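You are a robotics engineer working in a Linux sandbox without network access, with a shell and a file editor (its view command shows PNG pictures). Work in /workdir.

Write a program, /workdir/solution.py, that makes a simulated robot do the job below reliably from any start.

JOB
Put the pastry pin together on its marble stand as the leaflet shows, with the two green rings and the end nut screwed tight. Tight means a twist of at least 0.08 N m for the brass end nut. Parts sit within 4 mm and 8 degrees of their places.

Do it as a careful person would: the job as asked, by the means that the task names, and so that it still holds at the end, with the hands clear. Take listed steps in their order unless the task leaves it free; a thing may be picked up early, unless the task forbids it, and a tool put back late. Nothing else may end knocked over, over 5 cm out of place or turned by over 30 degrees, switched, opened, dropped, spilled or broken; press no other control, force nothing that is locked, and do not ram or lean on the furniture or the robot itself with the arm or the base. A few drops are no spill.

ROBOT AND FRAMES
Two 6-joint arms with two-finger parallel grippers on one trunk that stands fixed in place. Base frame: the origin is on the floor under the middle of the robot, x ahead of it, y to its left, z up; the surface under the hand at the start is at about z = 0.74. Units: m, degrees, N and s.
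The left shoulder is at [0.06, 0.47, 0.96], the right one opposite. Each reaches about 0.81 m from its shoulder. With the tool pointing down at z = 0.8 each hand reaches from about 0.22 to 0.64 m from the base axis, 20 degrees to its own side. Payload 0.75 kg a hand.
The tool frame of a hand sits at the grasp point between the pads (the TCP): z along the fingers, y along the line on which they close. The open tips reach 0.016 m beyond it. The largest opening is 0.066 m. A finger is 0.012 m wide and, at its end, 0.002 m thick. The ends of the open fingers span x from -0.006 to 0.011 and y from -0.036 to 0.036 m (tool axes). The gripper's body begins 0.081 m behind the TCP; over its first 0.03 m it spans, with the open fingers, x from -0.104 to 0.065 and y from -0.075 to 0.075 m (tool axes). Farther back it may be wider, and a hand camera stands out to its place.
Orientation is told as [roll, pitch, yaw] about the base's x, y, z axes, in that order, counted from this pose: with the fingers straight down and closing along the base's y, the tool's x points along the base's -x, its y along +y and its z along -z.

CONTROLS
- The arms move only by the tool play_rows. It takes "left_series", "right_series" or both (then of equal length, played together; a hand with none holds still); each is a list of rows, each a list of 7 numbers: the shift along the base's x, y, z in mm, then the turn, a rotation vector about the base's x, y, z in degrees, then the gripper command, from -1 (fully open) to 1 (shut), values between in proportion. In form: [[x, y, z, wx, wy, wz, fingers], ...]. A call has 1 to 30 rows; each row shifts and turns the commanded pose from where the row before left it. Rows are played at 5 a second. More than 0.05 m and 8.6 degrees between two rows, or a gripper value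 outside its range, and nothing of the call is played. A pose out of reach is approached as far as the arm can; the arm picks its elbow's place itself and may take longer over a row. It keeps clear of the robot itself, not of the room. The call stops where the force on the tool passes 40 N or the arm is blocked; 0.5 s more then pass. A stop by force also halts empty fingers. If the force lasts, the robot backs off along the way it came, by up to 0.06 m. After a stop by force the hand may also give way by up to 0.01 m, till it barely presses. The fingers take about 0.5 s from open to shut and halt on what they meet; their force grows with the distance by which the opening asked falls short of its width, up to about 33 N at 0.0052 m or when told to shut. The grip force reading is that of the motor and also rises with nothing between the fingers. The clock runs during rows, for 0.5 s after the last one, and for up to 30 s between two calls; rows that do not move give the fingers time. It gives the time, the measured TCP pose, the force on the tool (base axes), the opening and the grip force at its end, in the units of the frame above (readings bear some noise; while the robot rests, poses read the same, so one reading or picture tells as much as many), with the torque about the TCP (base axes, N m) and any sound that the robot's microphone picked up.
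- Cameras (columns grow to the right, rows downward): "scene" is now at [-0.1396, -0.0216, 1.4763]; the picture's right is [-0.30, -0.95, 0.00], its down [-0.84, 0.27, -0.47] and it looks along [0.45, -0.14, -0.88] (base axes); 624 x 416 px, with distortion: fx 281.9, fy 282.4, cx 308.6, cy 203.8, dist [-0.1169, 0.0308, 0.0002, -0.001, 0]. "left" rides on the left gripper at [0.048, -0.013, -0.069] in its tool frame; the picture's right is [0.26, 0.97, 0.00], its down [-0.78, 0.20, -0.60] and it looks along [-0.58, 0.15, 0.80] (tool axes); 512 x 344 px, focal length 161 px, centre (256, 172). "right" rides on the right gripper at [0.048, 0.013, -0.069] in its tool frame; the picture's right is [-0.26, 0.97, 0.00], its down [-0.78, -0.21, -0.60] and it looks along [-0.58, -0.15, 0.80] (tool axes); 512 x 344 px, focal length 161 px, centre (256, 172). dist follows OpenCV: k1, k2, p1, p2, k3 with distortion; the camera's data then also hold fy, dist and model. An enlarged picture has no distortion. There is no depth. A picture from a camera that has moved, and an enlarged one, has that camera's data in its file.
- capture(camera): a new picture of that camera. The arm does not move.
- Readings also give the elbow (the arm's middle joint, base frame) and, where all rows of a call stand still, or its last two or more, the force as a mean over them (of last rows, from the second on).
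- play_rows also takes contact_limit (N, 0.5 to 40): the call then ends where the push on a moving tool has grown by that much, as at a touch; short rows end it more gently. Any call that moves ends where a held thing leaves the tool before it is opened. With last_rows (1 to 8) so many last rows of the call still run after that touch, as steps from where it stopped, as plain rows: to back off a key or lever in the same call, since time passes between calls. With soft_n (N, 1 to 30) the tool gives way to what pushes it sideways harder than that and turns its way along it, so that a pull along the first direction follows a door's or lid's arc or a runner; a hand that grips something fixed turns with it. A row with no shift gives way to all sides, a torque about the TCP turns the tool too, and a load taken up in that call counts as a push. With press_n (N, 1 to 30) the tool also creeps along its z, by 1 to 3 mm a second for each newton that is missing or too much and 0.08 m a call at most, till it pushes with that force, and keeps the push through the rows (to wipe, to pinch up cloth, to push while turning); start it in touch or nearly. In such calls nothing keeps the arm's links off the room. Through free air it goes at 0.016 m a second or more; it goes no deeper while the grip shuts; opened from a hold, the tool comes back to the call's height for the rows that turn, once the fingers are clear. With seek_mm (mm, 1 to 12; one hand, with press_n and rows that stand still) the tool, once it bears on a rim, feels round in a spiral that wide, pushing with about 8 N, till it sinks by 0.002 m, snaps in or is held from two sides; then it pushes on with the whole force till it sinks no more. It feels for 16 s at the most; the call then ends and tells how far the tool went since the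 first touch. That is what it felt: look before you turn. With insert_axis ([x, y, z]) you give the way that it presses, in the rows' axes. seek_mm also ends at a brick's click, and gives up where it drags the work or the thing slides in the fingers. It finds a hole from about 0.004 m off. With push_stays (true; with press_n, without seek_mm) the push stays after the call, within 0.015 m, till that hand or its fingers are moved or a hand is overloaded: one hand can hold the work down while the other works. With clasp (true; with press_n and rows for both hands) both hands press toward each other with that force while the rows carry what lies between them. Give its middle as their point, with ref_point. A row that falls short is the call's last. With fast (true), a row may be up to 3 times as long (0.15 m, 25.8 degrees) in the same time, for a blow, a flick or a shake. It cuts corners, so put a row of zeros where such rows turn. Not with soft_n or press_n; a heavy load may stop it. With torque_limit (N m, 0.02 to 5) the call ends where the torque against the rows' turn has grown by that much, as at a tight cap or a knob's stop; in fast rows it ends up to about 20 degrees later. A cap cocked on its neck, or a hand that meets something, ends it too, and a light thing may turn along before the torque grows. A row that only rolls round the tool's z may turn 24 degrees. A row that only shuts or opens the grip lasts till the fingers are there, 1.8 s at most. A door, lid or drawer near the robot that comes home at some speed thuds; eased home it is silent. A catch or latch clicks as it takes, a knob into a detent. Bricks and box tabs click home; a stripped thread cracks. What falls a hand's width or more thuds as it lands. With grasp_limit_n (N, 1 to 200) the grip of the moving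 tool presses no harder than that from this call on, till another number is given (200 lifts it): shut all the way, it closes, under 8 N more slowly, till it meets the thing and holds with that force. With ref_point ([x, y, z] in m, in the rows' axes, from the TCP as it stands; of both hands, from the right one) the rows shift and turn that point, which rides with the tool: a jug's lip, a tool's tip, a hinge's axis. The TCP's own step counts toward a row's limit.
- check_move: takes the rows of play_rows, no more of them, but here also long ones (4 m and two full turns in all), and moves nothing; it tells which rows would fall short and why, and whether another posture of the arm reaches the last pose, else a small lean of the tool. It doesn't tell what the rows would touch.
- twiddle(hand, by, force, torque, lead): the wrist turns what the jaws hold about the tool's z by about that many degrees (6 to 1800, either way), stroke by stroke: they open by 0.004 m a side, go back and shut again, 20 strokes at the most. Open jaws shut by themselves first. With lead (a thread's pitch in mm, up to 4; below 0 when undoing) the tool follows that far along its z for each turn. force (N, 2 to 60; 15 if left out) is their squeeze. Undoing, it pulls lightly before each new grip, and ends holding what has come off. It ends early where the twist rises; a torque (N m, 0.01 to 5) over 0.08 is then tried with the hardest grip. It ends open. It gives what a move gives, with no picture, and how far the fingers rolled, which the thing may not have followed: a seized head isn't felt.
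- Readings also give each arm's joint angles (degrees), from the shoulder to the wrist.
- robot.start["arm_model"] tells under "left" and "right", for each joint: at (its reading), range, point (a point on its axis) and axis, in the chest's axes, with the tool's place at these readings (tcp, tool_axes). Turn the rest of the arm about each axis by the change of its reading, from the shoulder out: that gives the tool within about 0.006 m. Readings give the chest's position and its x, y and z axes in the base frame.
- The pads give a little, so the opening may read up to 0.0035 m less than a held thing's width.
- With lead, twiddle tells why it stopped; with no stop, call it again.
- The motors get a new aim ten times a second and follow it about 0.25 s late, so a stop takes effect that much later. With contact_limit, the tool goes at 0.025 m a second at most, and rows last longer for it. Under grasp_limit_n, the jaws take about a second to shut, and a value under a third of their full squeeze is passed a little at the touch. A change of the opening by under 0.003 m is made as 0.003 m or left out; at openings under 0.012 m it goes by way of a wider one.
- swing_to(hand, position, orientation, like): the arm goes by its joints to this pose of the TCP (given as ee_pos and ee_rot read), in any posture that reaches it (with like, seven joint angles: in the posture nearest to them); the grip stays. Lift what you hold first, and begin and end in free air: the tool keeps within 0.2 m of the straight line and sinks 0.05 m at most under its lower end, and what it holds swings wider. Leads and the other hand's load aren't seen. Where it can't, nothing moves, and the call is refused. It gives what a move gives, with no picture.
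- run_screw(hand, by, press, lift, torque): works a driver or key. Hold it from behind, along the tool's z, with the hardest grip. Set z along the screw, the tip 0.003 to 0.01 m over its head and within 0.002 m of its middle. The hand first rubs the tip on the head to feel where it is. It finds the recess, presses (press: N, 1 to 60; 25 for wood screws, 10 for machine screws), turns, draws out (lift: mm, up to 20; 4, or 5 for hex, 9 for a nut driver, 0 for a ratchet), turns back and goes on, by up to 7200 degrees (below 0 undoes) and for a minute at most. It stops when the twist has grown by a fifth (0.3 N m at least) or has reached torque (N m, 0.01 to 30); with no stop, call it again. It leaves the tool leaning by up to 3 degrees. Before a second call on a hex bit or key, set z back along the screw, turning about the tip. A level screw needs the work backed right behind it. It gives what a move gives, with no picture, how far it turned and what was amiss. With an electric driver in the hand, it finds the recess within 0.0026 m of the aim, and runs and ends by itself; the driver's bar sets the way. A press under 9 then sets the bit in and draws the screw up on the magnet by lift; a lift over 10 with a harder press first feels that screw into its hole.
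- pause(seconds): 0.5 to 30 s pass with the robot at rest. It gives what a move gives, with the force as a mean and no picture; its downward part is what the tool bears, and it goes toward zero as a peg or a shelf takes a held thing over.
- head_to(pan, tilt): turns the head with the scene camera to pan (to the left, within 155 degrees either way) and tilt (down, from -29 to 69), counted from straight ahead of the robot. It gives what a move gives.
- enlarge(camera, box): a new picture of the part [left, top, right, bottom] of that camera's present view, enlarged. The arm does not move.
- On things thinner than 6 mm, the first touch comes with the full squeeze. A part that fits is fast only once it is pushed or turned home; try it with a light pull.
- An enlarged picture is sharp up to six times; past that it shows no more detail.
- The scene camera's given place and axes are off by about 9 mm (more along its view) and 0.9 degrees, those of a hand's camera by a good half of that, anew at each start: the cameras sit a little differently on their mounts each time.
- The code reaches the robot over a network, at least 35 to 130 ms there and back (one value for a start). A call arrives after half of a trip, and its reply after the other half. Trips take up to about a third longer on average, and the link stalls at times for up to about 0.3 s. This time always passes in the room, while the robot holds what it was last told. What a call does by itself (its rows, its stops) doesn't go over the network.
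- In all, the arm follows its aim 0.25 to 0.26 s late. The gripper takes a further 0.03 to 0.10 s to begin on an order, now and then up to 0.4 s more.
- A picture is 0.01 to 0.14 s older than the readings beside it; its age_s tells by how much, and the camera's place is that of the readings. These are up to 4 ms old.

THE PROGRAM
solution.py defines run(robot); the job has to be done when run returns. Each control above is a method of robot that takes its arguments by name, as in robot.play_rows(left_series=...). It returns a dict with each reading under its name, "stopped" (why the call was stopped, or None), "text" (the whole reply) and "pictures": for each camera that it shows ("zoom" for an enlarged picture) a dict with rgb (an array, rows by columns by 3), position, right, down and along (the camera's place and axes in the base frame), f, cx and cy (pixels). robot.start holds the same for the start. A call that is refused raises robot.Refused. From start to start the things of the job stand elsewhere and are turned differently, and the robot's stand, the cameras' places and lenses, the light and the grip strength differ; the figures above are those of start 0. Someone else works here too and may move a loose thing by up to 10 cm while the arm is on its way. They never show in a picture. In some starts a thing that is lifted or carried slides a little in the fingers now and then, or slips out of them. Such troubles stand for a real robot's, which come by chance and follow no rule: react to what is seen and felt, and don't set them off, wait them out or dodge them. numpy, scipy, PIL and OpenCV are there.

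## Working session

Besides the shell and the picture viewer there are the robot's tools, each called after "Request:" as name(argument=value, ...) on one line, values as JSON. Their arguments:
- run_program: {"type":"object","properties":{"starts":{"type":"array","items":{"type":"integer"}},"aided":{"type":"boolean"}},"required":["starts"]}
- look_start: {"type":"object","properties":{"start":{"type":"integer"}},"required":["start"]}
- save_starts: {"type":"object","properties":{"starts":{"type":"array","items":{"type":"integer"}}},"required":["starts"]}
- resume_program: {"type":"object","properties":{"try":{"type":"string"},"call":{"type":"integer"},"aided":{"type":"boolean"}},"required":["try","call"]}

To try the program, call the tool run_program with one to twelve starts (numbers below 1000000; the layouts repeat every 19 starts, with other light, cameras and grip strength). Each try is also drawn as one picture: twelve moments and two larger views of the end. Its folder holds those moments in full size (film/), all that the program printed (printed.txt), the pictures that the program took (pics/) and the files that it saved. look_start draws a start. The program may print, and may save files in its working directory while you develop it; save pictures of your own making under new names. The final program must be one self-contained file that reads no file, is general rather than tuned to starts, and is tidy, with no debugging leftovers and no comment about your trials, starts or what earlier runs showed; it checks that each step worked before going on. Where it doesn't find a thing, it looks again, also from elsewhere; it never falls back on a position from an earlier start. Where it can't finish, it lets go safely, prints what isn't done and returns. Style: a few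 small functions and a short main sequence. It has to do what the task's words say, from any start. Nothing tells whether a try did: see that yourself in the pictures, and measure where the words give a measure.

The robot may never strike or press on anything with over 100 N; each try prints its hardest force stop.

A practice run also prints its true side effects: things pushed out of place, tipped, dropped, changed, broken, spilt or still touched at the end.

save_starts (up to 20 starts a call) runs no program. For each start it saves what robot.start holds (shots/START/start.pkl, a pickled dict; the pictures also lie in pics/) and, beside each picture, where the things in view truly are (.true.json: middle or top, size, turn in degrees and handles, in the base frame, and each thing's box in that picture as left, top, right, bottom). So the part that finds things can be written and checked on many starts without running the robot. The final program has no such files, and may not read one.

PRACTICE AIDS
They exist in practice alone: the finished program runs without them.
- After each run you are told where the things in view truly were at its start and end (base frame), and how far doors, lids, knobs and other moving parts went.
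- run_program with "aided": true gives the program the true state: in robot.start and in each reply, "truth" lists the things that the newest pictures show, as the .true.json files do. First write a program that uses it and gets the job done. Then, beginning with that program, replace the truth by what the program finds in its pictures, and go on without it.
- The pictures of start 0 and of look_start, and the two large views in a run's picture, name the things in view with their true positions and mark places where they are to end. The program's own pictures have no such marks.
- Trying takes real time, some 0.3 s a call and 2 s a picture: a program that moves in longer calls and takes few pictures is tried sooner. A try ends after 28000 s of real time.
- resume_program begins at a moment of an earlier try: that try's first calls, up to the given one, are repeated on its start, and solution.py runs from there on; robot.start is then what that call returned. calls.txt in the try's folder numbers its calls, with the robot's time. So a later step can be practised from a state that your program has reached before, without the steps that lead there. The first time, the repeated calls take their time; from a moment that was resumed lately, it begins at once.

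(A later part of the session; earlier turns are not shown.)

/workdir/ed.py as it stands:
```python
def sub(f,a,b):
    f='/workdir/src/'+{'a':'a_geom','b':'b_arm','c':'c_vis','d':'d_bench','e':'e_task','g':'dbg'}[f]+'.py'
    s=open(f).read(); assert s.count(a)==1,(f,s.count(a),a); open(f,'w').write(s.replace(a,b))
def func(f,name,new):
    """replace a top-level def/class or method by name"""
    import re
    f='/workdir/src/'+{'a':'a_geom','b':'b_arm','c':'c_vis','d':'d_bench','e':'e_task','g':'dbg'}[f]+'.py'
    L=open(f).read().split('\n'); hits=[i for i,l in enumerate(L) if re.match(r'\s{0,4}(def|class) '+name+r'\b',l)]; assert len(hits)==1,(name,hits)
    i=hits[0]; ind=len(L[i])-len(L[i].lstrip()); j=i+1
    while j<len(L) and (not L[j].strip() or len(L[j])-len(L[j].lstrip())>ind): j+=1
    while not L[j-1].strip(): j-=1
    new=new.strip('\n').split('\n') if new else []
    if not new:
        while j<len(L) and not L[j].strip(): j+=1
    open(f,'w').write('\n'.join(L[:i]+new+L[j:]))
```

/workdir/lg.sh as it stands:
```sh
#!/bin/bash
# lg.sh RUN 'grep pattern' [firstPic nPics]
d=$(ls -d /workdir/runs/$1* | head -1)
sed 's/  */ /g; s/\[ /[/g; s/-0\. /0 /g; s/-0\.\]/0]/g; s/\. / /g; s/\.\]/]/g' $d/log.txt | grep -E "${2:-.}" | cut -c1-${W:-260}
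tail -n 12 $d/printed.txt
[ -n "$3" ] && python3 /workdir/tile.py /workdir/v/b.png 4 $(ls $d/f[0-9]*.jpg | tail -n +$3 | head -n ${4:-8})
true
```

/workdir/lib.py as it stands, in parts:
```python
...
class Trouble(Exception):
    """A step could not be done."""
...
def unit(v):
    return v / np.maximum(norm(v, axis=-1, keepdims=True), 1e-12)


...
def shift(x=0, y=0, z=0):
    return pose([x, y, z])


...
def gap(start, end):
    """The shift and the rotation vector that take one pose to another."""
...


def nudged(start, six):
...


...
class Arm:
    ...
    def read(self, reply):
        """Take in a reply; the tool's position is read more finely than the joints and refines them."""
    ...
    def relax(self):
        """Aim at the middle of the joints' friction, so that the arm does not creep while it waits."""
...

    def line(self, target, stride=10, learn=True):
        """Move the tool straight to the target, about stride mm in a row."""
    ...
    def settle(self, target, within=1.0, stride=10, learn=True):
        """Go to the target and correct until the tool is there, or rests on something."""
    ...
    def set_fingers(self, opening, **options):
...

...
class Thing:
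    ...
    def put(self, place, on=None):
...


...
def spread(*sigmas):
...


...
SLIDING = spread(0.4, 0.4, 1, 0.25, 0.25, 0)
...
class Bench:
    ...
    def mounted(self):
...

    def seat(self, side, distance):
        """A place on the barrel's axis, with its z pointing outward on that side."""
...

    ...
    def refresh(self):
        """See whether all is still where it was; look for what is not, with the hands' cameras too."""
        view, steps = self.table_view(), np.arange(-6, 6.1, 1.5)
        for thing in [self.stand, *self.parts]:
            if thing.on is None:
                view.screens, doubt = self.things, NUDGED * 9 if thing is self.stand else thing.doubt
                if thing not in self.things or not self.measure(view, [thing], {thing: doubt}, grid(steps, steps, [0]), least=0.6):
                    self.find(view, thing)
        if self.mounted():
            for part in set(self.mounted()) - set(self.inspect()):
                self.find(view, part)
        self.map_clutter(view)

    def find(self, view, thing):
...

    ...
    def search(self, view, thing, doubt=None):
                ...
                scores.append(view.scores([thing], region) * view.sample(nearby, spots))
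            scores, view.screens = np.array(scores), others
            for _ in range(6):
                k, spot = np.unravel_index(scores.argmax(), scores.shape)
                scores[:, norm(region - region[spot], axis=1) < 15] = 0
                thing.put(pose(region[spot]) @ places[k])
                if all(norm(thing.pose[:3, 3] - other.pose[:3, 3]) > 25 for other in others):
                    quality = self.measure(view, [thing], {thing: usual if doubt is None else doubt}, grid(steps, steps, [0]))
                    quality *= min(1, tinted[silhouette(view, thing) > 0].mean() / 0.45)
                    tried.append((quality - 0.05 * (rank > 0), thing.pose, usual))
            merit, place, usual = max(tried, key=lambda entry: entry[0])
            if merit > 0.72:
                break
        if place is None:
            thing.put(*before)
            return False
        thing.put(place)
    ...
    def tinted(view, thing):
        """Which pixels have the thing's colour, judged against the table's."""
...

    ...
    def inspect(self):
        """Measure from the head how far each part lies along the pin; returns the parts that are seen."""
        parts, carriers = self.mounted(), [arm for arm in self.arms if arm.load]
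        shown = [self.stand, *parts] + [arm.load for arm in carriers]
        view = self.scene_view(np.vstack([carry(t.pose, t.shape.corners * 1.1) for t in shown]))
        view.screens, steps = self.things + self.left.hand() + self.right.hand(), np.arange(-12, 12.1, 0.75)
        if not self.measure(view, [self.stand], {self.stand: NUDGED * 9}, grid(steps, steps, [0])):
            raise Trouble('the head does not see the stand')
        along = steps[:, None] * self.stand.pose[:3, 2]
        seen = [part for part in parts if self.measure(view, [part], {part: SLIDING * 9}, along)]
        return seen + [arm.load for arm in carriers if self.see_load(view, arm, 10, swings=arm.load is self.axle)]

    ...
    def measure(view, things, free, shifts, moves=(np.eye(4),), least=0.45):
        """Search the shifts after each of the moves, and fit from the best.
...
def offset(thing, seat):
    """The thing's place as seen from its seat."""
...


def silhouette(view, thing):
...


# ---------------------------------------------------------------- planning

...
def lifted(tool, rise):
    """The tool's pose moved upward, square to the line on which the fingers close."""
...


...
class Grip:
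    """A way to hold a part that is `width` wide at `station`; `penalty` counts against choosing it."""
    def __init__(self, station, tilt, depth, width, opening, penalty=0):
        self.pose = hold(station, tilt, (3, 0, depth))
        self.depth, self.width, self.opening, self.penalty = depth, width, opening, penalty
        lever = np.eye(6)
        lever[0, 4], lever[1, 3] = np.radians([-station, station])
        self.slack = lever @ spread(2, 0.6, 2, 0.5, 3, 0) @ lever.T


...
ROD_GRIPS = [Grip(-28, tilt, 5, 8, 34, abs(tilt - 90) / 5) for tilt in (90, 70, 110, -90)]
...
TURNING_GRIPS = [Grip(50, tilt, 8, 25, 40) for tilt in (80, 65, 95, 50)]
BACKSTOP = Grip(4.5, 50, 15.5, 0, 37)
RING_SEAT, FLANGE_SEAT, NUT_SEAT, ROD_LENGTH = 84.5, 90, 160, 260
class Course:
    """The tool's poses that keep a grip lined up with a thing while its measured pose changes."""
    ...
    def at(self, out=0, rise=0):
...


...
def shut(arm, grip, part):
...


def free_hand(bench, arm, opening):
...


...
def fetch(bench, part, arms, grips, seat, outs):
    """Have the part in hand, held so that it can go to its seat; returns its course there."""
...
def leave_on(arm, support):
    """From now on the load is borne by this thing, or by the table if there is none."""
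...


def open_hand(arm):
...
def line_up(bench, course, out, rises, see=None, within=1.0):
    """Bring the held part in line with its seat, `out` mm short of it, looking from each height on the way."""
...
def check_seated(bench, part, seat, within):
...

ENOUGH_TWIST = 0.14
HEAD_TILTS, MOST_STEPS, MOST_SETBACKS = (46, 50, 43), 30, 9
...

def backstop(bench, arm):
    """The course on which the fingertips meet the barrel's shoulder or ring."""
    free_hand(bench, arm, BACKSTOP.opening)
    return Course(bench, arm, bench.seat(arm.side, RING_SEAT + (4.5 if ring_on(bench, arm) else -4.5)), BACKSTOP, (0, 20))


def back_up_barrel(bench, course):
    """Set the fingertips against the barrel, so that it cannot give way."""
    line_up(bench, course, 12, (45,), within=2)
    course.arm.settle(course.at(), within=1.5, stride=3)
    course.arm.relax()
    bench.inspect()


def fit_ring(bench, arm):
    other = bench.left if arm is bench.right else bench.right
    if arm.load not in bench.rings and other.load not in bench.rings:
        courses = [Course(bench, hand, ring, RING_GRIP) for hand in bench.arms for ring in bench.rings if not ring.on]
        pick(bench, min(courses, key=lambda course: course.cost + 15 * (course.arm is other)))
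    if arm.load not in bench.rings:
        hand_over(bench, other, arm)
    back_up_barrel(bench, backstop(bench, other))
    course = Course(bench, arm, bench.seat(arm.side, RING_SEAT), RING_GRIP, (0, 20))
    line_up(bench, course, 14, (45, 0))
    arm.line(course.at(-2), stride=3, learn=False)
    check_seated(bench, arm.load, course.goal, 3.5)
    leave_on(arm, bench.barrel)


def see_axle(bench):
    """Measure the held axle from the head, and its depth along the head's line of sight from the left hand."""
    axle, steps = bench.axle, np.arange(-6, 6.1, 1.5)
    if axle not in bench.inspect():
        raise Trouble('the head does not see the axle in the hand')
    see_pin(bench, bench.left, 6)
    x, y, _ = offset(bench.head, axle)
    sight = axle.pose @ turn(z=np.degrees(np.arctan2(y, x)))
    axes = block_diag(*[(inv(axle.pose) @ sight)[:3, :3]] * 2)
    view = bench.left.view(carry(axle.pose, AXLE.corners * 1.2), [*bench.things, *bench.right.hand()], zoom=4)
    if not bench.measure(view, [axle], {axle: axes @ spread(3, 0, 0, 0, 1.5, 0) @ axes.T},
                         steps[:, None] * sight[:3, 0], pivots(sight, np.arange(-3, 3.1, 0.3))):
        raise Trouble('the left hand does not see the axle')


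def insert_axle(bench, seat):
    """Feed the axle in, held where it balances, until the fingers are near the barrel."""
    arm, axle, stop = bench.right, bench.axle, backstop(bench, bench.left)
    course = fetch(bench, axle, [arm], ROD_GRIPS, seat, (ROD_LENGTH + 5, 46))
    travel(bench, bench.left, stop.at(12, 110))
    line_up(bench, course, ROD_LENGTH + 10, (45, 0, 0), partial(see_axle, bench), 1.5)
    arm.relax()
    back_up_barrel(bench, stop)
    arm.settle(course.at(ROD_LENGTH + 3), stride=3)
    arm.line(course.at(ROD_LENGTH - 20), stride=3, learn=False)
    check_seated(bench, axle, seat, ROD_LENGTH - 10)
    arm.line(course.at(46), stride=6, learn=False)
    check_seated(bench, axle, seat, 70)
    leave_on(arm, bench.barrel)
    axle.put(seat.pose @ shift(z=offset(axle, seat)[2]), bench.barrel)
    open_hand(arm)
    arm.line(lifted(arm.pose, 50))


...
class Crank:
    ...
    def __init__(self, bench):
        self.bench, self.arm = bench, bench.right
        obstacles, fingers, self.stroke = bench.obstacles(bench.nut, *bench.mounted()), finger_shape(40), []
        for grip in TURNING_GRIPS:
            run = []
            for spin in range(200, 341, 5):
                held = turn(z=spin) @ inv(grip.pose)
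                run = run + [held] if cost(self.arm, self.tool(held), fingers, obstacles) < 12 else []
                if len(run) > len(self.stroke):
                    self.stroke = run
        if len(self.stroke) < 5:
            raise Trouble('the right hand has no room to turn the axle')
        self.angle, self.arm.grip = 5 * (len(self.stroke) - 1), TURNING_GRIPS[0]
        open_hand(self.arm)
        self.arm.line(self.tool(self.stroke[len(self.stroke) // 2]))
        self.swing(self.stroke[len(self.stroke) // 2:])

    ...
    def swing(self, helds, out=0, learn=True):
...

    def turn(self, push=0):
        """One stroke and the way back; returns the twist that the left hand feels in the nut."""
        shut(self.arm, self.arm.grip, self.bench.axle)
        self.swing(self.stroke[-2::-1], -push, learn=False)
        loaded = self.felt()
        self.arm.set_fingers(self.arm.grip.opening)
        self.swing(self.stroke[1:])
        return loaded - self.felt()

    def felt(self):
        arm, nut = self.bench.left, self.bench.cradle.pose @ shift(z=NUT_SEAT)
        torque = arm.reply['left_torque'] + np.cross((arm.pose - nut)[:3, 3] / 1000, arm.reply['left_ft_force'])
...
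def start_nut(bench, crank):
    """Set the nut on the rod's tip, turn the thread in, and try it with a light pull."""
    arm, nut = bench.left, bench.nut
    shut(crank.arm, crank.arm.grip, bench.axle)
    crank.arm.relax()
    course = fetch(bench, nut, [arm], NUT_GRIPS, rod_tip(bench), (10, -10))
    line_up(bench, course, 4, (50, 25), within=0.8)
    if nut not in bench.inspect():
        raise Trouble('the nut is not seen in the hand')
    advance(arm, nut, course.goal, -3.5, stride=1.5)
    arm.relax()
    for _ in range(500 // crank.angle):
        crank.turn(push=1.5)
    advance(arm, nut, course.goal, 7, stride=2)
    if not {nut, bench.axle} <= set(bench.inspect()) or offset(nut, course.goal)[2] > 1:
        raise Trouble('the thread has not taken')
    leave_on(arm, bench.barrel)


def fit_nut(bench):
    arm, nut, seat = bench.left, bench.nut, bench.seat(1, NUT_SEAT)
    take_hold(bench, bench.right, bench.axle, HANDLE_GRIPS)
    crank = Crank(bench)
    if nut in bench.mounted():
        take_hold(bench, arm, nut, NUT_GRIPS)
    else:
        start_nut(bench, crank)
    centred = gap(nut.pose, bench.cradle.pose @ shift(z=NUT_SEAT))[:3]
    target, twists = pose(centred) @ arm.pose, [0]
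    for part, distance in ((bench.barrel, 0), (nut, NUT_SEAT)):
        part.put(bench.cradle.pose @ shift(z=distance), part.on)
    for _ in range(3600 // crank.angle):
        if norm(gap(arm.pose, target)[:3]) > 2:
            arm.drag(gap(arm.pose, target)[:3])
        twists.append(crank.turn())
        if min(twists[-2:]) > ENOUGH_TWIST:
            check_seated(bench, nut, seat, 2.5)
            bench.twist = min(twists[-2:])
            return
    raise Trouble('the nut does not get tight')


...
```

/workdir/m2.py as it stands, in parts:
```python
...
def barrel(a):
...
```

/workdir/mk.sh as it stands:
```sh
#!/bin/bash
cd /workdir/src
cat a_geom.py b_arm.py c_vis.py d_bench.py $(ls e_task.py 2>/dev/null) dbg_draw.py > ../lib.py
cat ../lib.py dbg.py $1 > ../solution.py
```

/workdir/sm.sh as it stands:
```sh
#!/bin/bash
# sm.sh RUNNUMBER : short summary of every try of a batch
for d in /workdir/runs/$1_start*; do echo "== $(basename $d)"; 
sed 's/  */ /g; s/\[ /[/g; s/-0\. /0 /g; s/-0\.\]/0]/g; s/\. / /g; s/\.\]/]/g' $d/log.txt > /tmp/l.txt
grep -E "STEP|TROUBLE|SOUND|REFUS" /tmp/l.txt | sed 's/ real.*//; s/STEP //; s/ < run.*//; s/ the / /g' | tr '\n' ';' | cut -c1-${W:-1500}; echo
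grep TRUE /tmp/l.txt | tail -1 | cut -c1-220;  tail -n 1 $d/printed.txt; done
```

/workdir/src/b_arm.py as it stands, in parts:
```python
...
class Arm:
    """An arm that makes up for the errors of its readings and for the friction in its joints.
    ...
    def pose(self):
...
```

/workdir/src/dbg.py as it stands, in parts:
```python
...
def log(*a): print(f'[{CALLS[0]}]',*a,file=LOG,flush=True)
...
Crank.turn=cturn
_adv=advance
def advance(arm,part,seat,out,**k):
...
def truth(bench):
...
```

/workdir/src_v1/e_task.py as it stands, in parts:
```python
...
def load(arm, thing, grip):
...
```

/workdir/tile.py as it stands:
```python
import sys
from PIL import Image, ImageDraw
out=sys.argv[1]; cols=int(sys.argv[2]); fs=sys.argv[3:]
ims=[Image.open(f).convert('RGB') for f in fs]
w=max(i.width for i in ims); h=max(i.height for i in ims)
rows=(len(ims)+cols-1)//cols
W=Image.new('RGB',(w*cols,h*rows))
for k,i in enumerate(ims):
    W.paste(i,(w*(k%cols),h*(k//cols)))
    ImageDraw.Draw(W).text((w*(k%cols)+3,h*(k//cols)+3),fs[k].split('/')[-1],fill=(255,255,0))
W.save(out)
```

```bash
cd /workdir && rm -rf src_v3 && cp -r src src_v3 && cat > /tmp/e.py <<'E'
from ed import *
# --- backstop on the spigot's end face
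sub('e',"BACKSTOP = Grip(4.5, 50, 15.5, 0, 37)","BACKSTOP = Grip(4.5, 50, 15.5, 20, 40)")
func('e','backstop','''
def backstop(bench, arm):
    """The course on which the fingertips meet the barrel's end."""
    free_hand(bench, arm, BACKSTOP.opening)
    return Course(bench, arm, bench.seat(arm.side, FLANGE_SEAT), BACKSTOP, (0, 20))
''')
func('e','back_up_barrel','''
def back_up_barrel(bench, course):
    """Set the fingertips against the barrel's end, on both sides of its bore, so that it cannot give way."""
    line_up(bench, course, 12, (45,), within=2)
    course.arm.set_fingers(BACKSTOP.width)
    course.arm.settle(course.at(), within=1.5, stride=3)
    course.arm.relax()
    bench.inspect()
''')
sub('e',"arm.line(course.at(-2), stride=3, learn=False)\n    check_seated(bench, arm.load","arm.line(course.at(-0.7), stride=3, learn=False)\n    check_seated(bench, arm.load")
# --- axle
sub('e','''        self.slack = lever @ spread(2, 0.6, 2, 0.5, 3, 0) @ lever.T''','''        self.slack = lever @ (spread(1, 0.2, 2, 0.05, 3, 0) if width < 10 else spread(2, 0.6, 2, 0.5, 3, 0)) @ lever.T''')
func('e','see_axle','''
def see_load(bench, arm):
    if arm.load not in bench.inspect():
        raise Trouble(f'the head does not see the {arm.load.name} in the hand')


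def find_bore(bench, course):
    """Put the rod's tip into the barrel. The head cannot tell depth, so a miss is tried again nearer and farther."""
    arm, axle = course.arm, bench.axle
    for lean in (0, 1.3, -2.6):
        x, y = unit(offset(bench.head, axle)[:2]) * lean
        axle.put(axle.pose @ turn(-y, x), arm)
        arm.settle(course.at(ROD_LENGTH + 3), stride=3)
        arm.line(course.at(ROD_LENGTH - 15), stride=3, learn=False)
        see_load(bench, arm)
        if offset(axle, course.goal)[2] < ROD_LENGTH - 8:
            return
        arm.line(course.at(ROD_LENGTH + 10), stride=5, learn=False)
        see_load(bench, arm)
    raise Trouble('the rod does not find the bore')
''')
func('e','insert_axle','''
def insert_axle(bench, seat):
    """Feed the axle in, held where it balances, until the fingers are near the barrel."""
    arm, axle = bench.right, bench.axle
    course = fetch(bench, axle, [arm], ROD_GRIPS, seat, (ROD_LENGTH + 5, 46))
    back_up_barrel(bench, backstop(bench, bench.left))
    line_up(bench, course, ROD_LENGTH + 10, (45, 0, 0), partial(see_load, bench, arm), 1.5)
    find_bore(bench, course)
    arm.line(course.at(46), stride=6, learn=False)
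    check_seated(bench, axle, seat, 70)
    leave_on(arm, bench.barrel)
    axle.put(seat.pose @ shift(z=offset(axle, seat)[2]), bench.barrel)
    open_hand(arm)
    arm.line(lifted(arm.pose, 50))
''')
sub('e','''    if nut not in bench.inspect():
        raise Trouble('the nut is not seen in the hand')
''','''    see_load(bench, arm)
''')
# --- inspect / refresh
sub('d','''        seen = [part for part in parts if self.measure(view, [part], {part: SLIDING * 9}, along)]
''','''        groups = {part: [part] + [ring for ring in self.rings if ring.on is part] for part in parts}
        seen = [part for part in parts if self.measure(view, groups[part], {part: SLIDING * 9}, along)]
''')
sub('d','''            for part in set(self.mounted()) - set(self.inspect()):
                self.find(view, part)
''','''            seen = self.inspect()
            for part in self.mounted():
                if part not in seen or part in self.rings and share(view, part, self.tinted(view, part)) < 0.3:
                    self.find(view, part)
''')
sub('d',"min(1, tinted[silhouette(view, thing) > 0].mean() / 0.45)","min(1, share(view, thing, tinted) / 0.45)")
sub('d','''# ---------------------------------------------------------------- planning''','''def share(view, thing, mask):
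    """How much of the thing's silhouette lies in the mask."""
    return mask[silhouette(view, thing) > 0].mean()


# ---------------------------------------------------------------- planning''')
sub('e','''for ring in bench.rings if not ring.on]
''','''for ring in bench.rings if not ring.on]
        if not courses:
            raise Trouble('a ring has slid off its seat')
''')
# --- nut
func('e','turn','''
    def turn(self, push=0):
        """One stroke and the way back; returns the twist that the left hand feels in the nut."""
        shut(self.arm, self.arm.grip, self.bench.axle)
        self.swing(self.stroke[-2::-1], -push, learn=False)
        loaded = self.felt()
        self.arm.set_fingers(self.arm.grip.opening)
        self.swing(self.stroke[1:])
        self.idle.append(self.felt())
        return loaded - np.median(self.idle)
''')
sub('e',"self.bench, self.arm = bench, bench.right\n","self.bench, self.arm, self.idle = bench, bench.right, []\n")
sub('e',"arm.pose, [0]\n","arm.pose, [0, 0]\n")
sub('e','''        if min(twists[-2:]) > ENOUGH_TWIST:
            check_seated(bench, nut, seat, 2.5)
            bench.twist = min(twists[-2:])
''','''        if np.mean(twists[-3:]) > ENOUGH_TWIST:
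            check_seated(bench, nut, seat, 2.5)
            bench.twist = np.mean(twists[-3:])
''')
sub('e',"ENOUGH_TWIST = 0.14","ENOUGH_TWIST = 0.135")
sub('g','''_adv=advance''','''_share=share
def share(view,thing,mask):
    r=_share(view,thing,mask)
    if not QUIET[0]: log('share',round(float(r),2))
    return r
_adv=advance''')
E
python3 - <<'E'
import sys; sys.path.insert(0,'/workdir'); exec(open('/tmp/e.py').read())
E
./mk.sh x_0.py && python3 -c "import ast;ast.parse(open('solution.py').read())" && python3 -m pyflakes lib.py 2>&1 | head
```

```text
python3.13: No module named pyflakes
```

Request:
run_program(starts=[39,43,32,27], aided=true)

```text
start 39: the program ran to its end; ended at 516 s after 328 calls; force stops 0; side effects: none; picture: runs/039_start39/film.png
truly, at the start (base frame, m): marble pin stand middle [0.528, -0.07, 0.762], turned -90.0 degrees; pin barrel middle [0.431, -0.032, 0.781], turned 175.0 degrees; green gauge ring middle [0.463, -0.206, 0.744], turned -82.0 degrees; green gauge ring middle [0.376, -0.293, 0.744], turned 175.0 degrees; handled axle middle [0.359, -0.075, 0.766], turned 81.0 degrees; loose pin handle middle [0.38, 0.157, 0.775], turned -22.0 degrees; brass end nut middle [0.441, 0.168, 0.749], turned 117.0 degrees; orange gauge ring middle [0.525, 0.165, 0.744], turned -90.0 degrees; tamarind ball middle [0.44, 0.267, 0.755], turned -97.0 degrees; notched rest middle [0.397, -0.079, 0.754], turned -95.0 degrees; coconut tart middle [0.525, 0.267, 0.751], turned -90.0 degrees; coconut tart middle [0.44, 0.343, 0.751], turned -97.0 degrees; pink coconut square middle [0.61, 0.267, 0.754], turned -83.0 degrees; coconut drop middle [0.525, 0.343, 0.754], turned -90.0 degrees; pink coconut square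 middle [0.61, 0.343, 0.754], turned -83.0 degrees; orange gauge ring middle [0.525, -0.295, 0.744], turned -90.0 degrees
truly, at the end (base frame, m): marble pin stand middle [0.53, -0.069, 0.762], turned -88.0 degrees; pin barrel middle [0.53, -0.068, 0.79], turned 2.0 degrees; green gauge ring middle [0.533, -0.163, 0.777], turned 3.0 degrees; green gauge ring middle [0.527, 0.016, 0.789], turned 2.0 degrees; handled axle middle [0.53, -0.072, 0.789], turned 3.0 degrees; loose pin handle middle [0.38, 0.157, 0.775], turned -22.0 degrees; brass end nut middle [0.441, 0.168, 0.749], turned 117.0 degrees; short divider middle [0.352, 0.525, 0.759], turned -90.0 degrees; short divider middle [0.381, 0.525, 0.759], turned -90.0 degrees; short divider middle [0.41, 0.525, 0.759], turned -90.0 degrees; long divider middle [0.439, 0.525, 0.759], turned -90.0 degrees; divider rack middle [0.41, 0.525, 0.747], turned -90.0 degrees; long divider middle [0.468, 0.525, 0.759], turned -90.0 degrees; coconut tart middle [0.44, 0.343, 0.751], turned -97.0 degrees; tamarind ball middle [0.44, 0.267, 0.755], turned -97.0 degrees; coconut drop middle [0.525, 0.343, 0.754], turned -90.0 degrees
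While trying to fit the axle: the axle does not go home.
While trying to fit the right ring: a ring has slid off its seat.
While trying to fit the right ring: a ring has slid off its seat.
While trying to fit the right ring: a ring has slid off its seat.
While trying to fit the right ring: a ring has slid off its seat.
While trying to fit the right ring: a ring has slid off its seat.
While trying to fit the right ring: a ring has slid off its seat.
While trying to fit the right ring: a ring has slid off its seat.
While trying to fit the right ring: a ring has slid off its seat.
Not done: fit the right ring, and the steps after it.

start 43: the program ran to its end; ended at 1178 s after 597 calls; force stops 0; side effects: none; picture: runs/039_start43/film.png
truly, at the start (base frame, m): marble pin stand middle [0.468, 0.092, 0.762], turned -95.0 degrees; pin barrel middle [0.372, 0.11, 0.781], turned -176.0 degrees; green gauge ring middle [0.485, -0.054, 0.744], turned -105.0 degrees; green gauge ring middle [0.326, -0.17, 0.744], turned 179.0 degrees; handled axle middle [0.307, 0.056, 0.766], turned 89.0 degrees; loose pin handle middle [0.312, 0.263, 0.775], turned 17.0 degrees; brass end nut middle [0.487, 0.246, 0.749], turned -21.0 degrees; orange gauge ring middle [0.475, -0.145, 0.744], turned -90.0 degrees; notched rest middle [0.345, 0.058, 0.754], turned -87.0 degrees; pastry pin leaflet middle [0.649, 0.046, 0.873], turned -87.0 degrees; orange gauge ring middle [0.475, 0.315, 0.744], turned -90.0 degrees; tamarind ball middle [0.39, 0.417, 0.755], turned -97.0 degrees; coconut tart middle [0.475, 0.417, 0.751], turned -90.0 degrees
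truly, at the end (base frame, m): marble pin stand middle [0.468, 0.092, 0.762], turned -95.0 degrees; pin barrel middle [0.468, 0.093, 0.79], turned -5.0 degrees; green gauge ring middle [0.461, 0.008, 0.789], turned -5.0 degrees; green gauge ring middle [0.476, 0.178, 0.789], turned -5.0 degrees; handled axle middle [0.469, 0.098, 0.789], turned 175.0 degrees; loose pin handle middle [0.479, 0.218, 0.788], turned -5.0 degrees; brass end nut middle [0.483, 0.262, 0.789], turned -5.0 degrees; coconut tart middle [0.39, 0.493, 0.751], turned -97.0 degrees; tamarind ball middle [0.39, 0.417, 0.755], turned -97.0 degrees; coconut drop middle [0.475, 0.493, 0.754], turned -90.0 degrees; coconut tart middle [0.475, 0.417, 0.751], turned -90.0 degrees; short divider middle [0.331, 0.675, 0.759], turned -90.0 degrees; short divider middle [0.302, 0.675, 0.759], turned -90.0 degrees; short divider middle [0.36, 0.675, 0.759], turned -90.0 degrees; long divider middle [0.389, 0.675, 0.759], turned -90.0 degrees; divider rack middle [0.36, 0.675, 0.747], turned -90.0 degrees
While trying to fit the left ring: the green ring is not where it was.
While trying to fit the left ring: the right arm was stopped: out of reach.
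While trying to fit the left ring: the right arm was stopped: out of reach.
While trying to fit the left ring: the left arm was stopped: out of reach.
While trying to fit the axle: the axle has not gone onto its seat.
The pin is together; the nut took a twist of 0.20 N m.

start 32: the program ran to its end; ended at 800 s after 438 calls; force stops 0; side effects: none; picture: runs/039_start32/film.png
truly, at the start (base frame, m): marble pin stand middle [0.568, -0.005, 0.762], turned 99.0 degrees; pin barrel middle [0.466, 0.035, 0.781], turned -179.0 degrees; green gauge ring middle [0.542, 0.11, 0.744], turned 89.0 degrees; green gauge ring middle [0.486, -0.217, 0.744], turned -167.0 degrees; handled axle middle [0.399, -0.017, 0.766], turned 87.0 degrees; loose pin handle middle [0.452, 0.235, 0.775], turned -152.0 degrees; brass end nut middle [0.362, 0.23, 0.749], turned 49.0 degrees; tamarind ball middle [0.49, 0.367, 0.755], turned -97.0 degrees; orange gauge ring middle [0.575, 0.265, 0.744], turned -90.0 degrees; coconut tart middle [0.575, 0.367, 0.751], turned -90.0 degrees; coconut tart middle [0.49, 0.443, 0.751], turned -97.0 degrees; notched rest middle [0.437, -0.016, 0.754], turned -89.0 degrees; coconut drop middle [0.575, 0.443, 0.754], turned -90.0 degrees; pink coconut square middle [0.66, 0.367, 0.754], turned -83.0 degrees; pink coconut square middle [0.66, 0.443, 0.754], turned -83.0 degrees; orange gauge ring middle [0.575, -0.195, 0.744], turned -90.0 degrees
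truly, at the end (base frame, m): marble pin stand middle [0.58, 0.027, 0.762], turned 114.0 degrees; pin barrel middle [0.598, -0.011, 0.79], turned 16.0 degrees; green gauge ring middle [0.549, 0.113, 0.752], turned -76.0 degrees; green gauge ring middle [0.569, -0.123, 0.744], turned -119.0 degrees; handled axle middle [0.398, -0.017, 0.766], turned 180.0 degrees; loose pin handle middle [0.407, 0.362, 0.775], turned 179.0 degrees; brass end nut middle [0.362, 0.23, 0.749], turned 49.0 degrees; short divider middle [0.402, 0.625, 0.759], turned -90.0 degrees; coconut tart middle [0.49, 0.443, 0.751], turned -97.0 degrees; short divider middle [0.431, 0.625, 0.759], turned -90.0 degrees; tamarind ball middle [0.49, 0.367, 0.755], turned -97.0 degrees; short divider middle [0.46, 0.625, 0.759], turned -90.0 degrees; divider rack middle [0.46, 0.625, 0.747], turned -90.0 degrees; long divider middle [0.489, 0.625, 0.759], turned -90.0 degrees; long divider middle [0.518, 0.625, 0.759], turned -90.0 degrees; coconut drop middle [0.575, 0.443, 0.754], turned -90.0 degrees
While trying to fit the right ring: the green ring has not gone onto its seat.
While trying to fit the axle: the rod does not find the bore.
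While trying to fit the axle: the rod does not find the bore.
While trying to fit the axle: the head does not see the stand.
While trying to lay the barrel on the stand: the barrel is not where it was.
While trying to lay the barrel on the stand: the left hand cannot reach the barrel.
While trying to lay the barrel on the stand: the left hand cannot reach the barrel.
While trying to lay the barrel on the stand: the left hand cannot reach the barrel.
While trying to lay the barrel on the stand: the left hand cannot reach the barrel.
Not done: lay the barrel on the stand, and the steps after it.

start 27: the program ran to its end; ended at 1072 s after 506 calls; force stops 0; side effects: none; picture: runs/039_start27/film.png
truly, at the start (base frame, m): marble pin stand middle [0.458, -0.037, 0.762], turned -75.0 degrees; pin barrel middle [0.363, 0.006, 0.781], turned 178.0 degrees; green gauge ring middle [0.448, 0.096, 0.744], turned 131.0 degrees; green gauge ring middle [0.377, -0.261, 0.744], turned -125.0 degrees; handled axle middle [0.293, -0.04, 0.766], turned 83.0 degrees; loose pin handle middle [0.369, 0.222, 0.775], turned 52.0 degrees; brass end nut middle [0.295, 0.281, 0.749], turned -131.0 degrees; notched rest middle [0.331, -0.042, 0.754], turned -93.0 degrees; tamarind ball middle [0.39, 0.317, 0.755], turned -97.0 degrees; orange gauge ring middle [0.475, -0.245, 0.744], turned -90.0 degrees; orange gauge ring middle [0.475, 0.215, 0.744], turned -90.0 degrees; coconut tart middle [0.475, 0.317, 0.751], turned -90.0 degrees; coconut tart middle [0.39, 0.393, 0.751], turned -97.0 degrees; pastry pin leaflet middle [0.648, -0.034, 0.873], turned -83.0 degrees; coconut drop middle [0.475, 0.393, 0.754], turned -90.0 degrees; pink coconut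 square middle [0.56, 0.317, 0.754], turned -83.0 degrees
truly, at the end (base frame, m): marble pin stand middle [0.459, -0.037, 0.762], turned -75.0 degrees; pin barrel middle [0.459, -0.038, 0.79], turned 15.0 degrees; green gauge ring middle [0.437, 0.045, 0.789], turned 15.0 degrees; green gauge ring middle [0.48, -0.119, 0.789], turned 15.0 degrees; handled axle middle [0.458, -0.034, 0.789], turned 15.0 degrees; loose pin handle middle [0.427, 0.083, 0.788], turned -165.0 degrees; brass end nut middle [0.416, 0.126, 0.789], turned -165.0 degrees; short divider middle [0.331, 0.575, 0.759], turned -90.0 degrees; short divider middle [0.302, 0.575, 0.759], turned -90.0 degrees; short divider middle [0.36, 0.575, 0.759], turned -90.0 degrees; coconut tart middle [0.39, 0.393, 0.751], turned -97.0 degrees; long divider middle [0.389, 0.575, 0.759], turned -90.0 degrees; divider rack middle [0.36, 0.575, 0.747], turned -90.0 degrees; long divider middle [0.418, 0.575, 0.759], turned -90.0 degrees; tamarind ball middle [0.39, 0.317, 0.755], turned -97.0 degrees; coconut drop middle [0.475, 0.393, 0.754], turned -90.0 degrees
While trying to fit the right ring: the green ring has not gone onto its seat.
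The pin is together; the nut took a twist of 0.14 N m.
```

```bash
cd /workdir && W=900 ./sm.sh 039; ./lg.sh 039_start39 'STEP|TRUE|SEATED|DRAG|TROUBLE|share|HEAD' | head -40 | cut -c1-230
```

```text
== 039_start27
[48] move loose handle aside;[69] lay barrel on stand;[102] fit left ring;[145] fit right ring;[169] TROUBLE green ring has not gone onto its seat @ check_seated < check_seated < fit_ring;[186] fit right ring;[222] fit axle;[288] fit loose handle;[331] screw nut tight;[506] None;

[506] TRUE [0.459, -0.037, 0.762] 105.0 | barrel [0 0 -1] t90 | green [0 -1 85] t90 | green [1 -1 -85] t90 | axle [0 -1 3] t90 | loose [0 -2 124] t90 | brass [-1 -1 169] t90
The pin is together; the nut took a twist of 0.14 N m.
== 039_start32
[42] move loose handle aside;[62] lay barrel on stand;[88] fit left ring;[135] fit right ring;[168] TROUBLE green ring has not gone onto its seat @ check_seated < check_seated < fit_ring;[185] fit right ring;[224] fit axle;[263] TROUBLE rod does not find bore @ find_bore < insert_axle < fit_axle;[279] fit axle;[321] TROUBLE rod does not find bore @ find_bore < insert_axle < fit_axle;[337] fit axle;[380] TROUBLE head does not see stand @ inspect < check_seated < check_seated < insert_axle < fit_axle;[398] lay barrel on stand;[410] TROUBLE barrel is not where it was @ grasp < pick < fetch < lay_barrel;[419] lay barrel on stand;[420] TROUBLE left hand cannot reach barrel @ at < at < grasp < pick < fetch < lay_barrel;[425] lay barrel on stand;[426] TROUBLE left hand cannot reach barrel @ at < at < grasp < pick < fetch < lay_barrel;[431] lay barrel on stand;[432] TROUBLE left hand cannot reac

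[437] TRUE [0.58, 0.027, 0.762] 114.0 | barrel [-1 0 -42] t86 | green [-7 -38 91] t15 | green [71 -46 -133] t180 | axle [184 -24 34] t90 | loose [22 -15 376] t0 | brass [117 -41 274] t0
Not done: lay the barrel on the stand, and the steps after it.
== 039_start39
[43] lay barrel on stand;[70] fit left ring;[128] fit right ring;[176] fit axle;[242] TROUBLE axle does not go home @ push_home < fit_axle;[259] centre barrel;[286] fit right ring;[286] TROUBLE a ring has slid off its seat @ fit_ring;[292] fit right ring;[292] TROUBLE a ring has slid off its seat @ fit_ring;[298] fit right ring;[298] TROUBLE a ring has slid off its seat @ fit_ring;[304] fit right ring;[304] TROUBLE a ring has slid off its seat @ fit_ring;[310] fit right ring;[310] TROUBLE a ring has slid off its seat @ fit_ring;[316] fit right ring;[316] TROUBLE a ring has slid off its seat @ fit_ring;[322] fit right ring;[322] TROUBLE a ring has slid off its seat @ fit_ring;[328] fit right ring;[328] TROUBLE a ring has slid off its seat @ fit_ring;

[328] TRUE [0.53, -0.069, 0.762] 92.0 | barrel [0 0 1] t90 | green [0 -13 -94] t90 | green [0 -1 85] t90 | axle [0 -1 -3] t90 | loose [142 -15 231] t0 | brass [81 -41 240] t0
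Not done: fit the right ring, and the steps after it.
== 039_start43
[44] move end nut aside;[65] lay barrel on stand;[96] fit left ring;[99] TROUBLE green ring is not where it was @ grasp < pick < fit_ring;[109] fit left ring;[125] TROUBLE right arm was stopped: out of reach @ play < follow < travel < line_up < back_up_barrel < fit_ring;[130] TROUBLE right arm was stopped: out of reach @ play < follow < travel < go_home < withdraw < hands_home;[133] TROUBLE left arm was stopped: out of reach @ play < relax < hands_home;[147] fit left ring;[181] fit right ring;[234] fit axle;[273] TROUBLE axle has not gone onto its seat @ check_seated < check_seated < insert_axle < fit_axle;[290] fit axle;[346] fit loose handle;[395] screw nut tight;[571] centre barrel;[597] None;

[597] TRUE [0.468, 0.092, 0.762] 85.0 | barrel [0 0 1] t90 | green [0 -1 -84] t90 | green [0 -1 86] t90 | axle [0 -1 6] t90 | loose [0 -2 126] t90 | brass [0 -1 171] t90
The pin is together; the nut took a twist of 0.20 N m.
[42] HEAD
[43] TRUE [0.528, -0.07, 0.762] 90.0 | barrel [97 -9 38] t90 | green [65 -46 -136] t0 | green [152 -46 -223] t0 | axle [169 -24 -5] t90 | loose [148 -15 227] t0 | brass [87 -41 238] t0
[43] STEP lay the barrel on the stand real 117s
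[69] HEAD | barrel [0.4 0.3 1.7]
[70] TRUE [0.528, -0.07, 0.762] 90.0 | barrel [0 0 2] t90 | green [65 -46 -136] t0 | green [152 -46 -223] t0 | axle [170 -24 -6] t90 | loose [148 -15 227] t0 | brass [87 -41 238] t0
[70] STEP fit the left ring real 161s
[112] SEATED green ring [0.1 0.5 1 ] 3.5
[127] share 0.9
[127] HEAD | barrel [0.7 0.5 1.7] | green ring [0.6 0.5 87.2]
[128] TRUE [0.528, -0.07, 0.762] 90.0 | barrel [0 0 2] t90 | green [65 -46 -136] t0 | green [0 -1 87] t90 | axle [170 -24 -6] t90 | loose [148 -15 227] t0 | brass [87 -41 238] t0
[128] STEP fit the right ring real 281s
[160] SEATED green ring [-0.1 0.6 0.1] 3.5
[175] share 0.6
[175] share 0.92
[175] HEAD | barrel [0.1 -0.2 1.8] | green ring [0.7 -0.1 -82.8] | green ring [0 -0.4 87.5]
[176] TRUE [0.528, -0.07, 0.762] 90.0 | barrel [0 0 2] t90 | green [0 -1 -82] t90 | green [0 -1 88] t90 | axle [170 -24 -6] t90 | loose [148 -15 227] t0 | brass [87 -41 238] t0
[176] STEP fit the axle real 371s
[219] SEATED axle [0.7 -0.5 53.4] 70
[235] DRAG right [-1.1 53 0.7] [1.1 49.3 0 ]
[241] DRAG right [-0.1 8.8 0.2] [3 4 -0.4]
[242] TROUBLE the axle does not go home @ push_home < fit_axle < run < run < <module> < _run_code
[258] share 0.61
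[258] share 0.78
[258] HEAD | barrel [-1.3 1.2 12 ] | axle [0.5 0.9 -86.1] | green ring [6.8 -4.9 -80.4] | green ring [-4.8 2.7 96.5]
[259] TRUE [0.53, -0.069, 0.762] 92.0 | barrel [1 0 12] t90 | green [0 -13 -82] t90 | green [1 -1 97] t90 | axle [0 -1 8] t90 | loose [142 -15 231] t0 | brass [81 -41 240] t0
[259] STEP centre the barrel real 631s
[275] DRAG right [0.6 -12 0 ] [0.6 -11.6 0.3]
[285] share 0.61
[285] share 0.88
[285] HEAD | barrel [0.7 0.4 1.4] | axle [0.7 0.1 -97.6] | green ring [6.6 -5.3 -91.4] | green ring [0.4 0.2 85.8]
[286] TRUE [0.53, -0.069, 0.762] 92.0 | barrel [0 0 1] t90 | green [0 -13 -94] t90 | green [0 -1 85] t90 | axle [0 -1 -3] t90 | loose [142 -15 231] t0 | brass [81 -41 240] t0
[286] STEP fit the right ring real 672s
[286] TROUBLE a ring has slid off its seat @ fit_ring < run < run < <module> < _run_code < _run_module_as_main
[291] share 0.6
[291] share 0.88
[291] HEAD | barrel [0.6 0.2 1.3] | axle [0.7 -0.1 -97.7] | green ring [6.5 -5 -91.3] | green ring [0 -0.2 85.7]
[292] TRUE [0.53, -0.069, 0.762] 92.0 | barrel [0 0 1] t90 | green [0 -13 -94] t90 | green [0 -1 85] t90 | axle [0 -1 -3] t90 | loose [142 -15 231] t0 | brass [81 -41 240] t0
[292] STEP fit the right ring real 677s
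[292] TROUBLE a ring has slid off its seat @ fit_ring < run < run < <module> < _run_code < _run_module_as_main
[297] share 0.61
```

```bash
cd /workdir && W=200 ./lg.sh 039_start39 '^\[(1[89][0-9]|2[0-3][0-9]|24[0-3])\]' | head -60
```

```text
[180] settle right [-0.5 -0.2 -0.9]0.3
[181] f042 right 0.95 right[0 0 0 0 0 0] axle[-0.2 0.1 0 0 0 0.1]
[182] settle right [0.7 -0.1 -0.1]0.3
[183] fingers right 0 -> 5.0 31.5
[185] COURSE left pin cost 1.4 spin 270 pen 0
[187] f043 left 0.88 left[0 0 0 0 0 0] stand[-0.2 -0.1 0 0 0 0 ] barrel[-0.2 0.1 -0.1 0 -0.1 0 ] n ring[-0.1 -0.2 0.2 0 0 0 ] n ring[0 -0.2 -0.2 0 0 0 ]
[192] settle left [-2.2 -2.3 1.3]0.3 [-1.7 -2 2 ]0.3 [0.3 0.3 3.1]0.3 [1.3 -0.9 2.3]0.3 [-1.1 0 -1.4]0.2
[194] settle left [-0.3 -0.6 0 ]0.2
[196] f044 scene 0.86 stand[0 0.1 0 0 0 0.1]
[196] f044 scene 0.88 barrel[0.4 0.2 0 0 -0.1 0 ]
[196] f044 scene 0.95 n ring[0.3 -0.3 -0.3 0 0.1 0 ]
[196] f044 scene 0.94 n ring[-0.1 0.1 0.1 0.2 0.1 0 ]
[196] f044 scene 0.87 axle[1.6 -0.3 -0.4 0 -2.7 0 ]
[198] f045 scene 0.87 stand[0.1 0.2 0 0 0 0.1]
[198] f045 scene 0.93 barrel[0 -0.1 0 -0.1 0.1 0 ]
[198] f045 scene 0.91 n ring[-0.3 0.2 -0.1 0 0 0 ]
[198] f045 scene 0.91 n ring[-0.2 0.1 0 0 0 0 ]
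[198] f045 scene 0.74 axle[-1.9 -0.3 -5.3 0 1.7 0 ]
[199] settle right [0.6 0.4 -0.8]0.4
[200] f046 scene 0.88 stand[0 -0.2 0 0 0 -0.2]
[200] f046 scene 0.9 barrel[-0.2 -0.2 0 0.1 0 0 ]
[200] f046 scene 0.92 n ring[-0.2 0.1 0 0.1 0 0 ]
[200] f046 scene 0.92 n ring[-0.1 0.1 0 0.1 0 0 ]
[200] f046 scene 0.86 axle[0.1 0 -0.4 0 0 0 ]
[203] settle right [-0.8 -1.1 -0.8]0.2 [1.4 -0.5 0.7]0.2 [0.9 -0.2 0.9]0.3
[204] f047 scene 0.89 stand[0 0 0 0 0 0]
[204] f047 scene 0.91 barrel[-0.1 -0.2 0 0 0 0 ]
[204] f047 scene 0.92 n ring[0 0 0 0 0 0]
[204] f047 scene 0.91 n ring[0 0 0 0.1 0 0 ]
[204] f047 scene 0.84 axle[-0.4 0 -0.5 0 0.1 0 ]
[205] settle right [0.3 -1.2 -0.5]0.1
[206] settle right [0.3 -0.8 -0.2]0.2
[208] f048 scene 0.93 stand[-0.1 0.2 0 0 0 0.2]
[208] f048 scene 0.92 barrel[-0.3 -0.4 3.2 -0.1 0.1 0 ]
[208] f048 scene 0.91 n ring[-0.1 0 0.1 0 0 0 ]
[208] f048 scene 0.88 n ring[-0.1 0.1 -0.1 0 0 0 ]
[208] f048 scene 0.93 axle[0.2 0 0.6 0 -0.3 0 ]
[210] f049 scene 0.91 stand[0.1 -0.1 0 0 0 -0.1]
[210] f049 scene 0.91 barrel[0.1 -0.1 0.3 -0.2 0 0 ]
[210] f049 scene 0.91 n ring[0 -0.1 -0.1 0 0 0 ]
[210] f049 scene 0.64 n ring[0 0.1 -0.9 -0.3 -0.4 0 ]
[210] f049 scene 0.85 axle[0 0.1 0.1 0 -0.3 0 ]
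[214] settle right [-0.2 -0.2 -1.3]0.2 [-1.4 -0.3 -1.3]0.5 [0 -0.8 -1 ]0.3 [-0.2 -0.3 -0.5]0.1
[216] f050 scene 0.92 stand[-0.2 0 0 0 0 0 ]
[216] f050 scene 0.95 barrel[0.3 0.5 0.2 0.2 -0.1 0 ]
[216] f050 scene 0.94 n ring[0 -0.1 -0.3 0 -0.1 0 ]
[216] f050 scene 0.96 n ring[-0.1 0.1 0.5 0 0.2 0 ]
[216] f050 scene 0.92 axle[-0.3 0 0.4 0 -0.6 0 ]
[219] f051 scene 0.9 stand[0.3 0 0 0 0 0.1]
[219] f051 scene 0.76 barrel[-0.2 0.1 -0.9 -0.2 -0.1 0 ]
[219] f051 scene 0.5 n ring[1 -1 1.9 0.1 0 0 ]
[219] f051 scene 0.94 n ring[0.4 -0.3 -0.1 -0.2 0 0 ]
[219] f051 scene 0.64 axle[0.8 0 0.8 0 -2.2 0 ]
[219] SEATED axle [0.7 -0.5 53.4] 70
[223] COURSE right axle cost 1.4 spin 260 pen 0
[225] f052 right 0.73 right[0.6 0.2 0.4 -0.2 0 -0.2] stand[-0.7 -0.3 0 0 0 0.2] barrel[0 -0.2 0 -0.4 0.1 0 ] axle[-0.2 -0.2 0.1 -0.1 0 0 ] n ring[0.1 0 -0.1 0 0 0 ] n ring[0.1 0 0 0 0 0 ]
[226] settle right [0.1 -0.1 0.1]0.4
[227] f053 right 0.69 right[0 0 0 -0.1 0 0 ] stand[-0.2 0.1 0 0 0 0 ] barrel[0 0.1 0 -0.1 0 0 ] axle[-0.1 0.1 0.3 0 0 0 ] n ring[0.1 -0.2 -0.1 0 0 0 ] n ring[0 0 0 0 0 0]
[228] settle right [-0.4 -0.4 0.8]0.1
[229] fingers right 0 -> 23.8 31.7
```

```bash
cd /workdir && d=runs/039_start39; python3 tile.py v/b.png 2 $d/f048.jpg $d/f050.jpg $d/f051.jpg $d/f052.jpg; grep -A1 -E '^(207|215|217|218) ' $d/raw.txt | grep -oE '^[0-9]+ play_rows .{0,30}|right_ee_(pos|rot): [^|]*|right_ft_force: [^|]*|left_ee_pos: [^|]*|heard[^|]*' | tr '\n' ' '
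```

```text
207 play_rows {'right_series': (8, [[-0.2, 0 left_ee_pos: [0.5392, 0.0422, 0.81]  right_ee_pos: [0.5304, -0.3875, 0.789]  right_ee_rot: [-10.2, -0.6, 89.1]  right_ft_force: [-7.0, -4.8, -0.6]  215 play_rows {'right_series': (8, [[-0.2, 1 left_ee_pos: [0.5397, 0.0422, 0.8105]  right_ee_pos: [0.5306, -0.3745, 0.7877]  right_ee_rot: [-10.4, -1.8, 90.7]  right_ft_force: [-10.0, -3.1, 0.4]  217 play_rows {'right_series': (30, [[-0.4,  left_ee_pos: [0.5392, 0.0412, 0.8108]  right_ee_pos: [0.5285, -0.2016, 0.7892]  right_ee_rot: [-9.0, -1.1, 90.9]  right_ft_force: [-11.7, -8.2, 3.3]  218 play_rows {'right_series': (6, [[-0.2, 6 left_ee_pos: [0.5392, 0.0412, 0.8108]  right_ee_pos: [0.5287, -0.1801, 0.7895]  right_ee_rot: [-8.8, -0.8, 91.0]  right_ft_force: [-13.2, -11.1, 5.3]  
```

View /workdir/v/b.png

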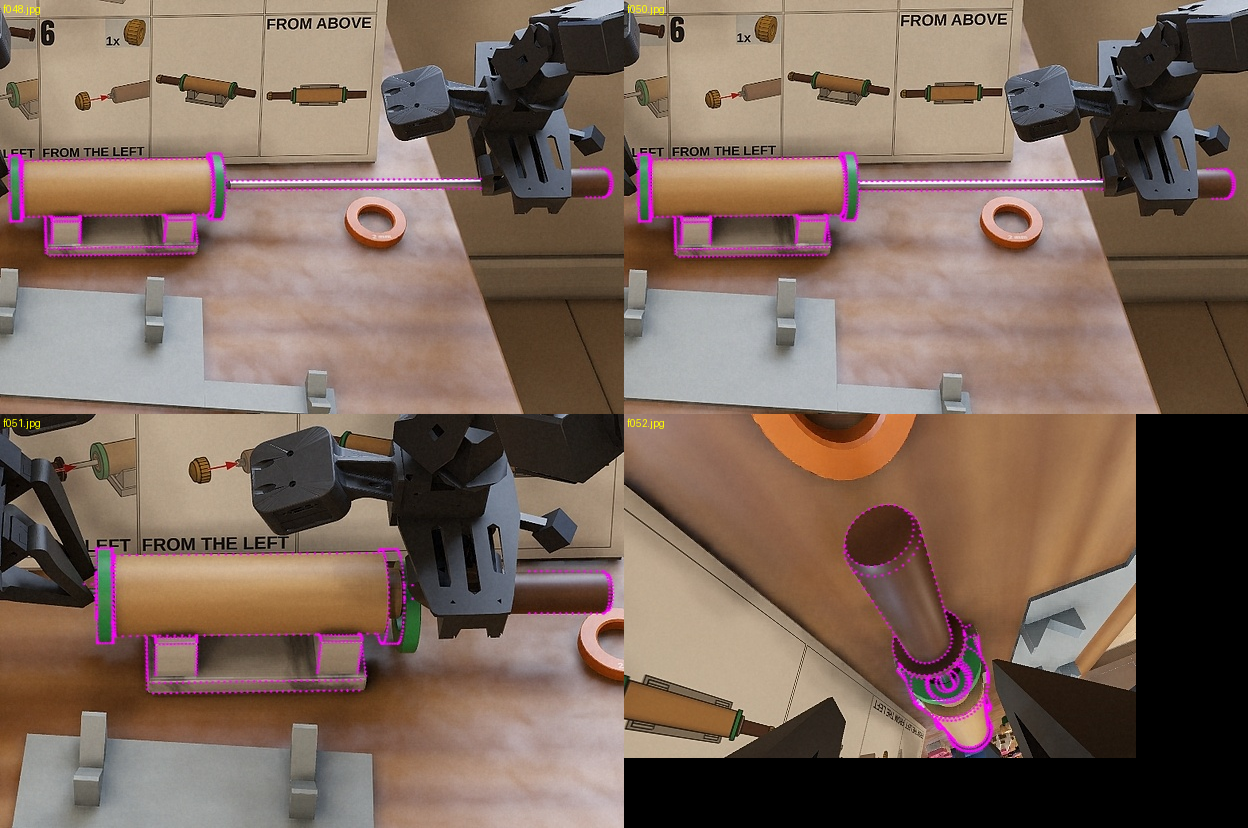

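```bash
cd /workdir && cat > src/x_e.py <<'E'
RESUME='039_start39/c176'
_l2=Arm.line; B=[]
_fa=insert_axle
def insert_axle(bench,seat):
    B[:]=[bench]
    try: _fa(bench,seat)
    except Exception: log(traceback.format_exc())
    truth(bench); raise SystemExit
def line2(self,target,stride=10,learn=True):
    g=gap(self.pose,target)
    if B and self.load is B[0].axle and not learn and norm(g[:3])>100:
        s=self.pose; truth(B[0])
        for k in range(1,13):
            _l2(self,nudged(s,g*k/12),stride,learn); log('part',k,gap(self.pose,nudged(s,g*k/12)).round(1),self.reply['right_ft_force'],B[0].left.pose[:3,3].round(1),self.reply['left_ft_force']); truth(B[0])
    else:
        _l2(self,target,stride,learn)
        if B and self.name=='right' and not learn: truth(B[0])
Arm.line=line2
E
./mk.sh x_e.py; grep -n -E '^17[5-7] ' runs/039_start39/calls.txt
```

```text
175:175 324.3 s enlarge
176:176 324.9 s capture
177:177 326.5 s play_rows
```

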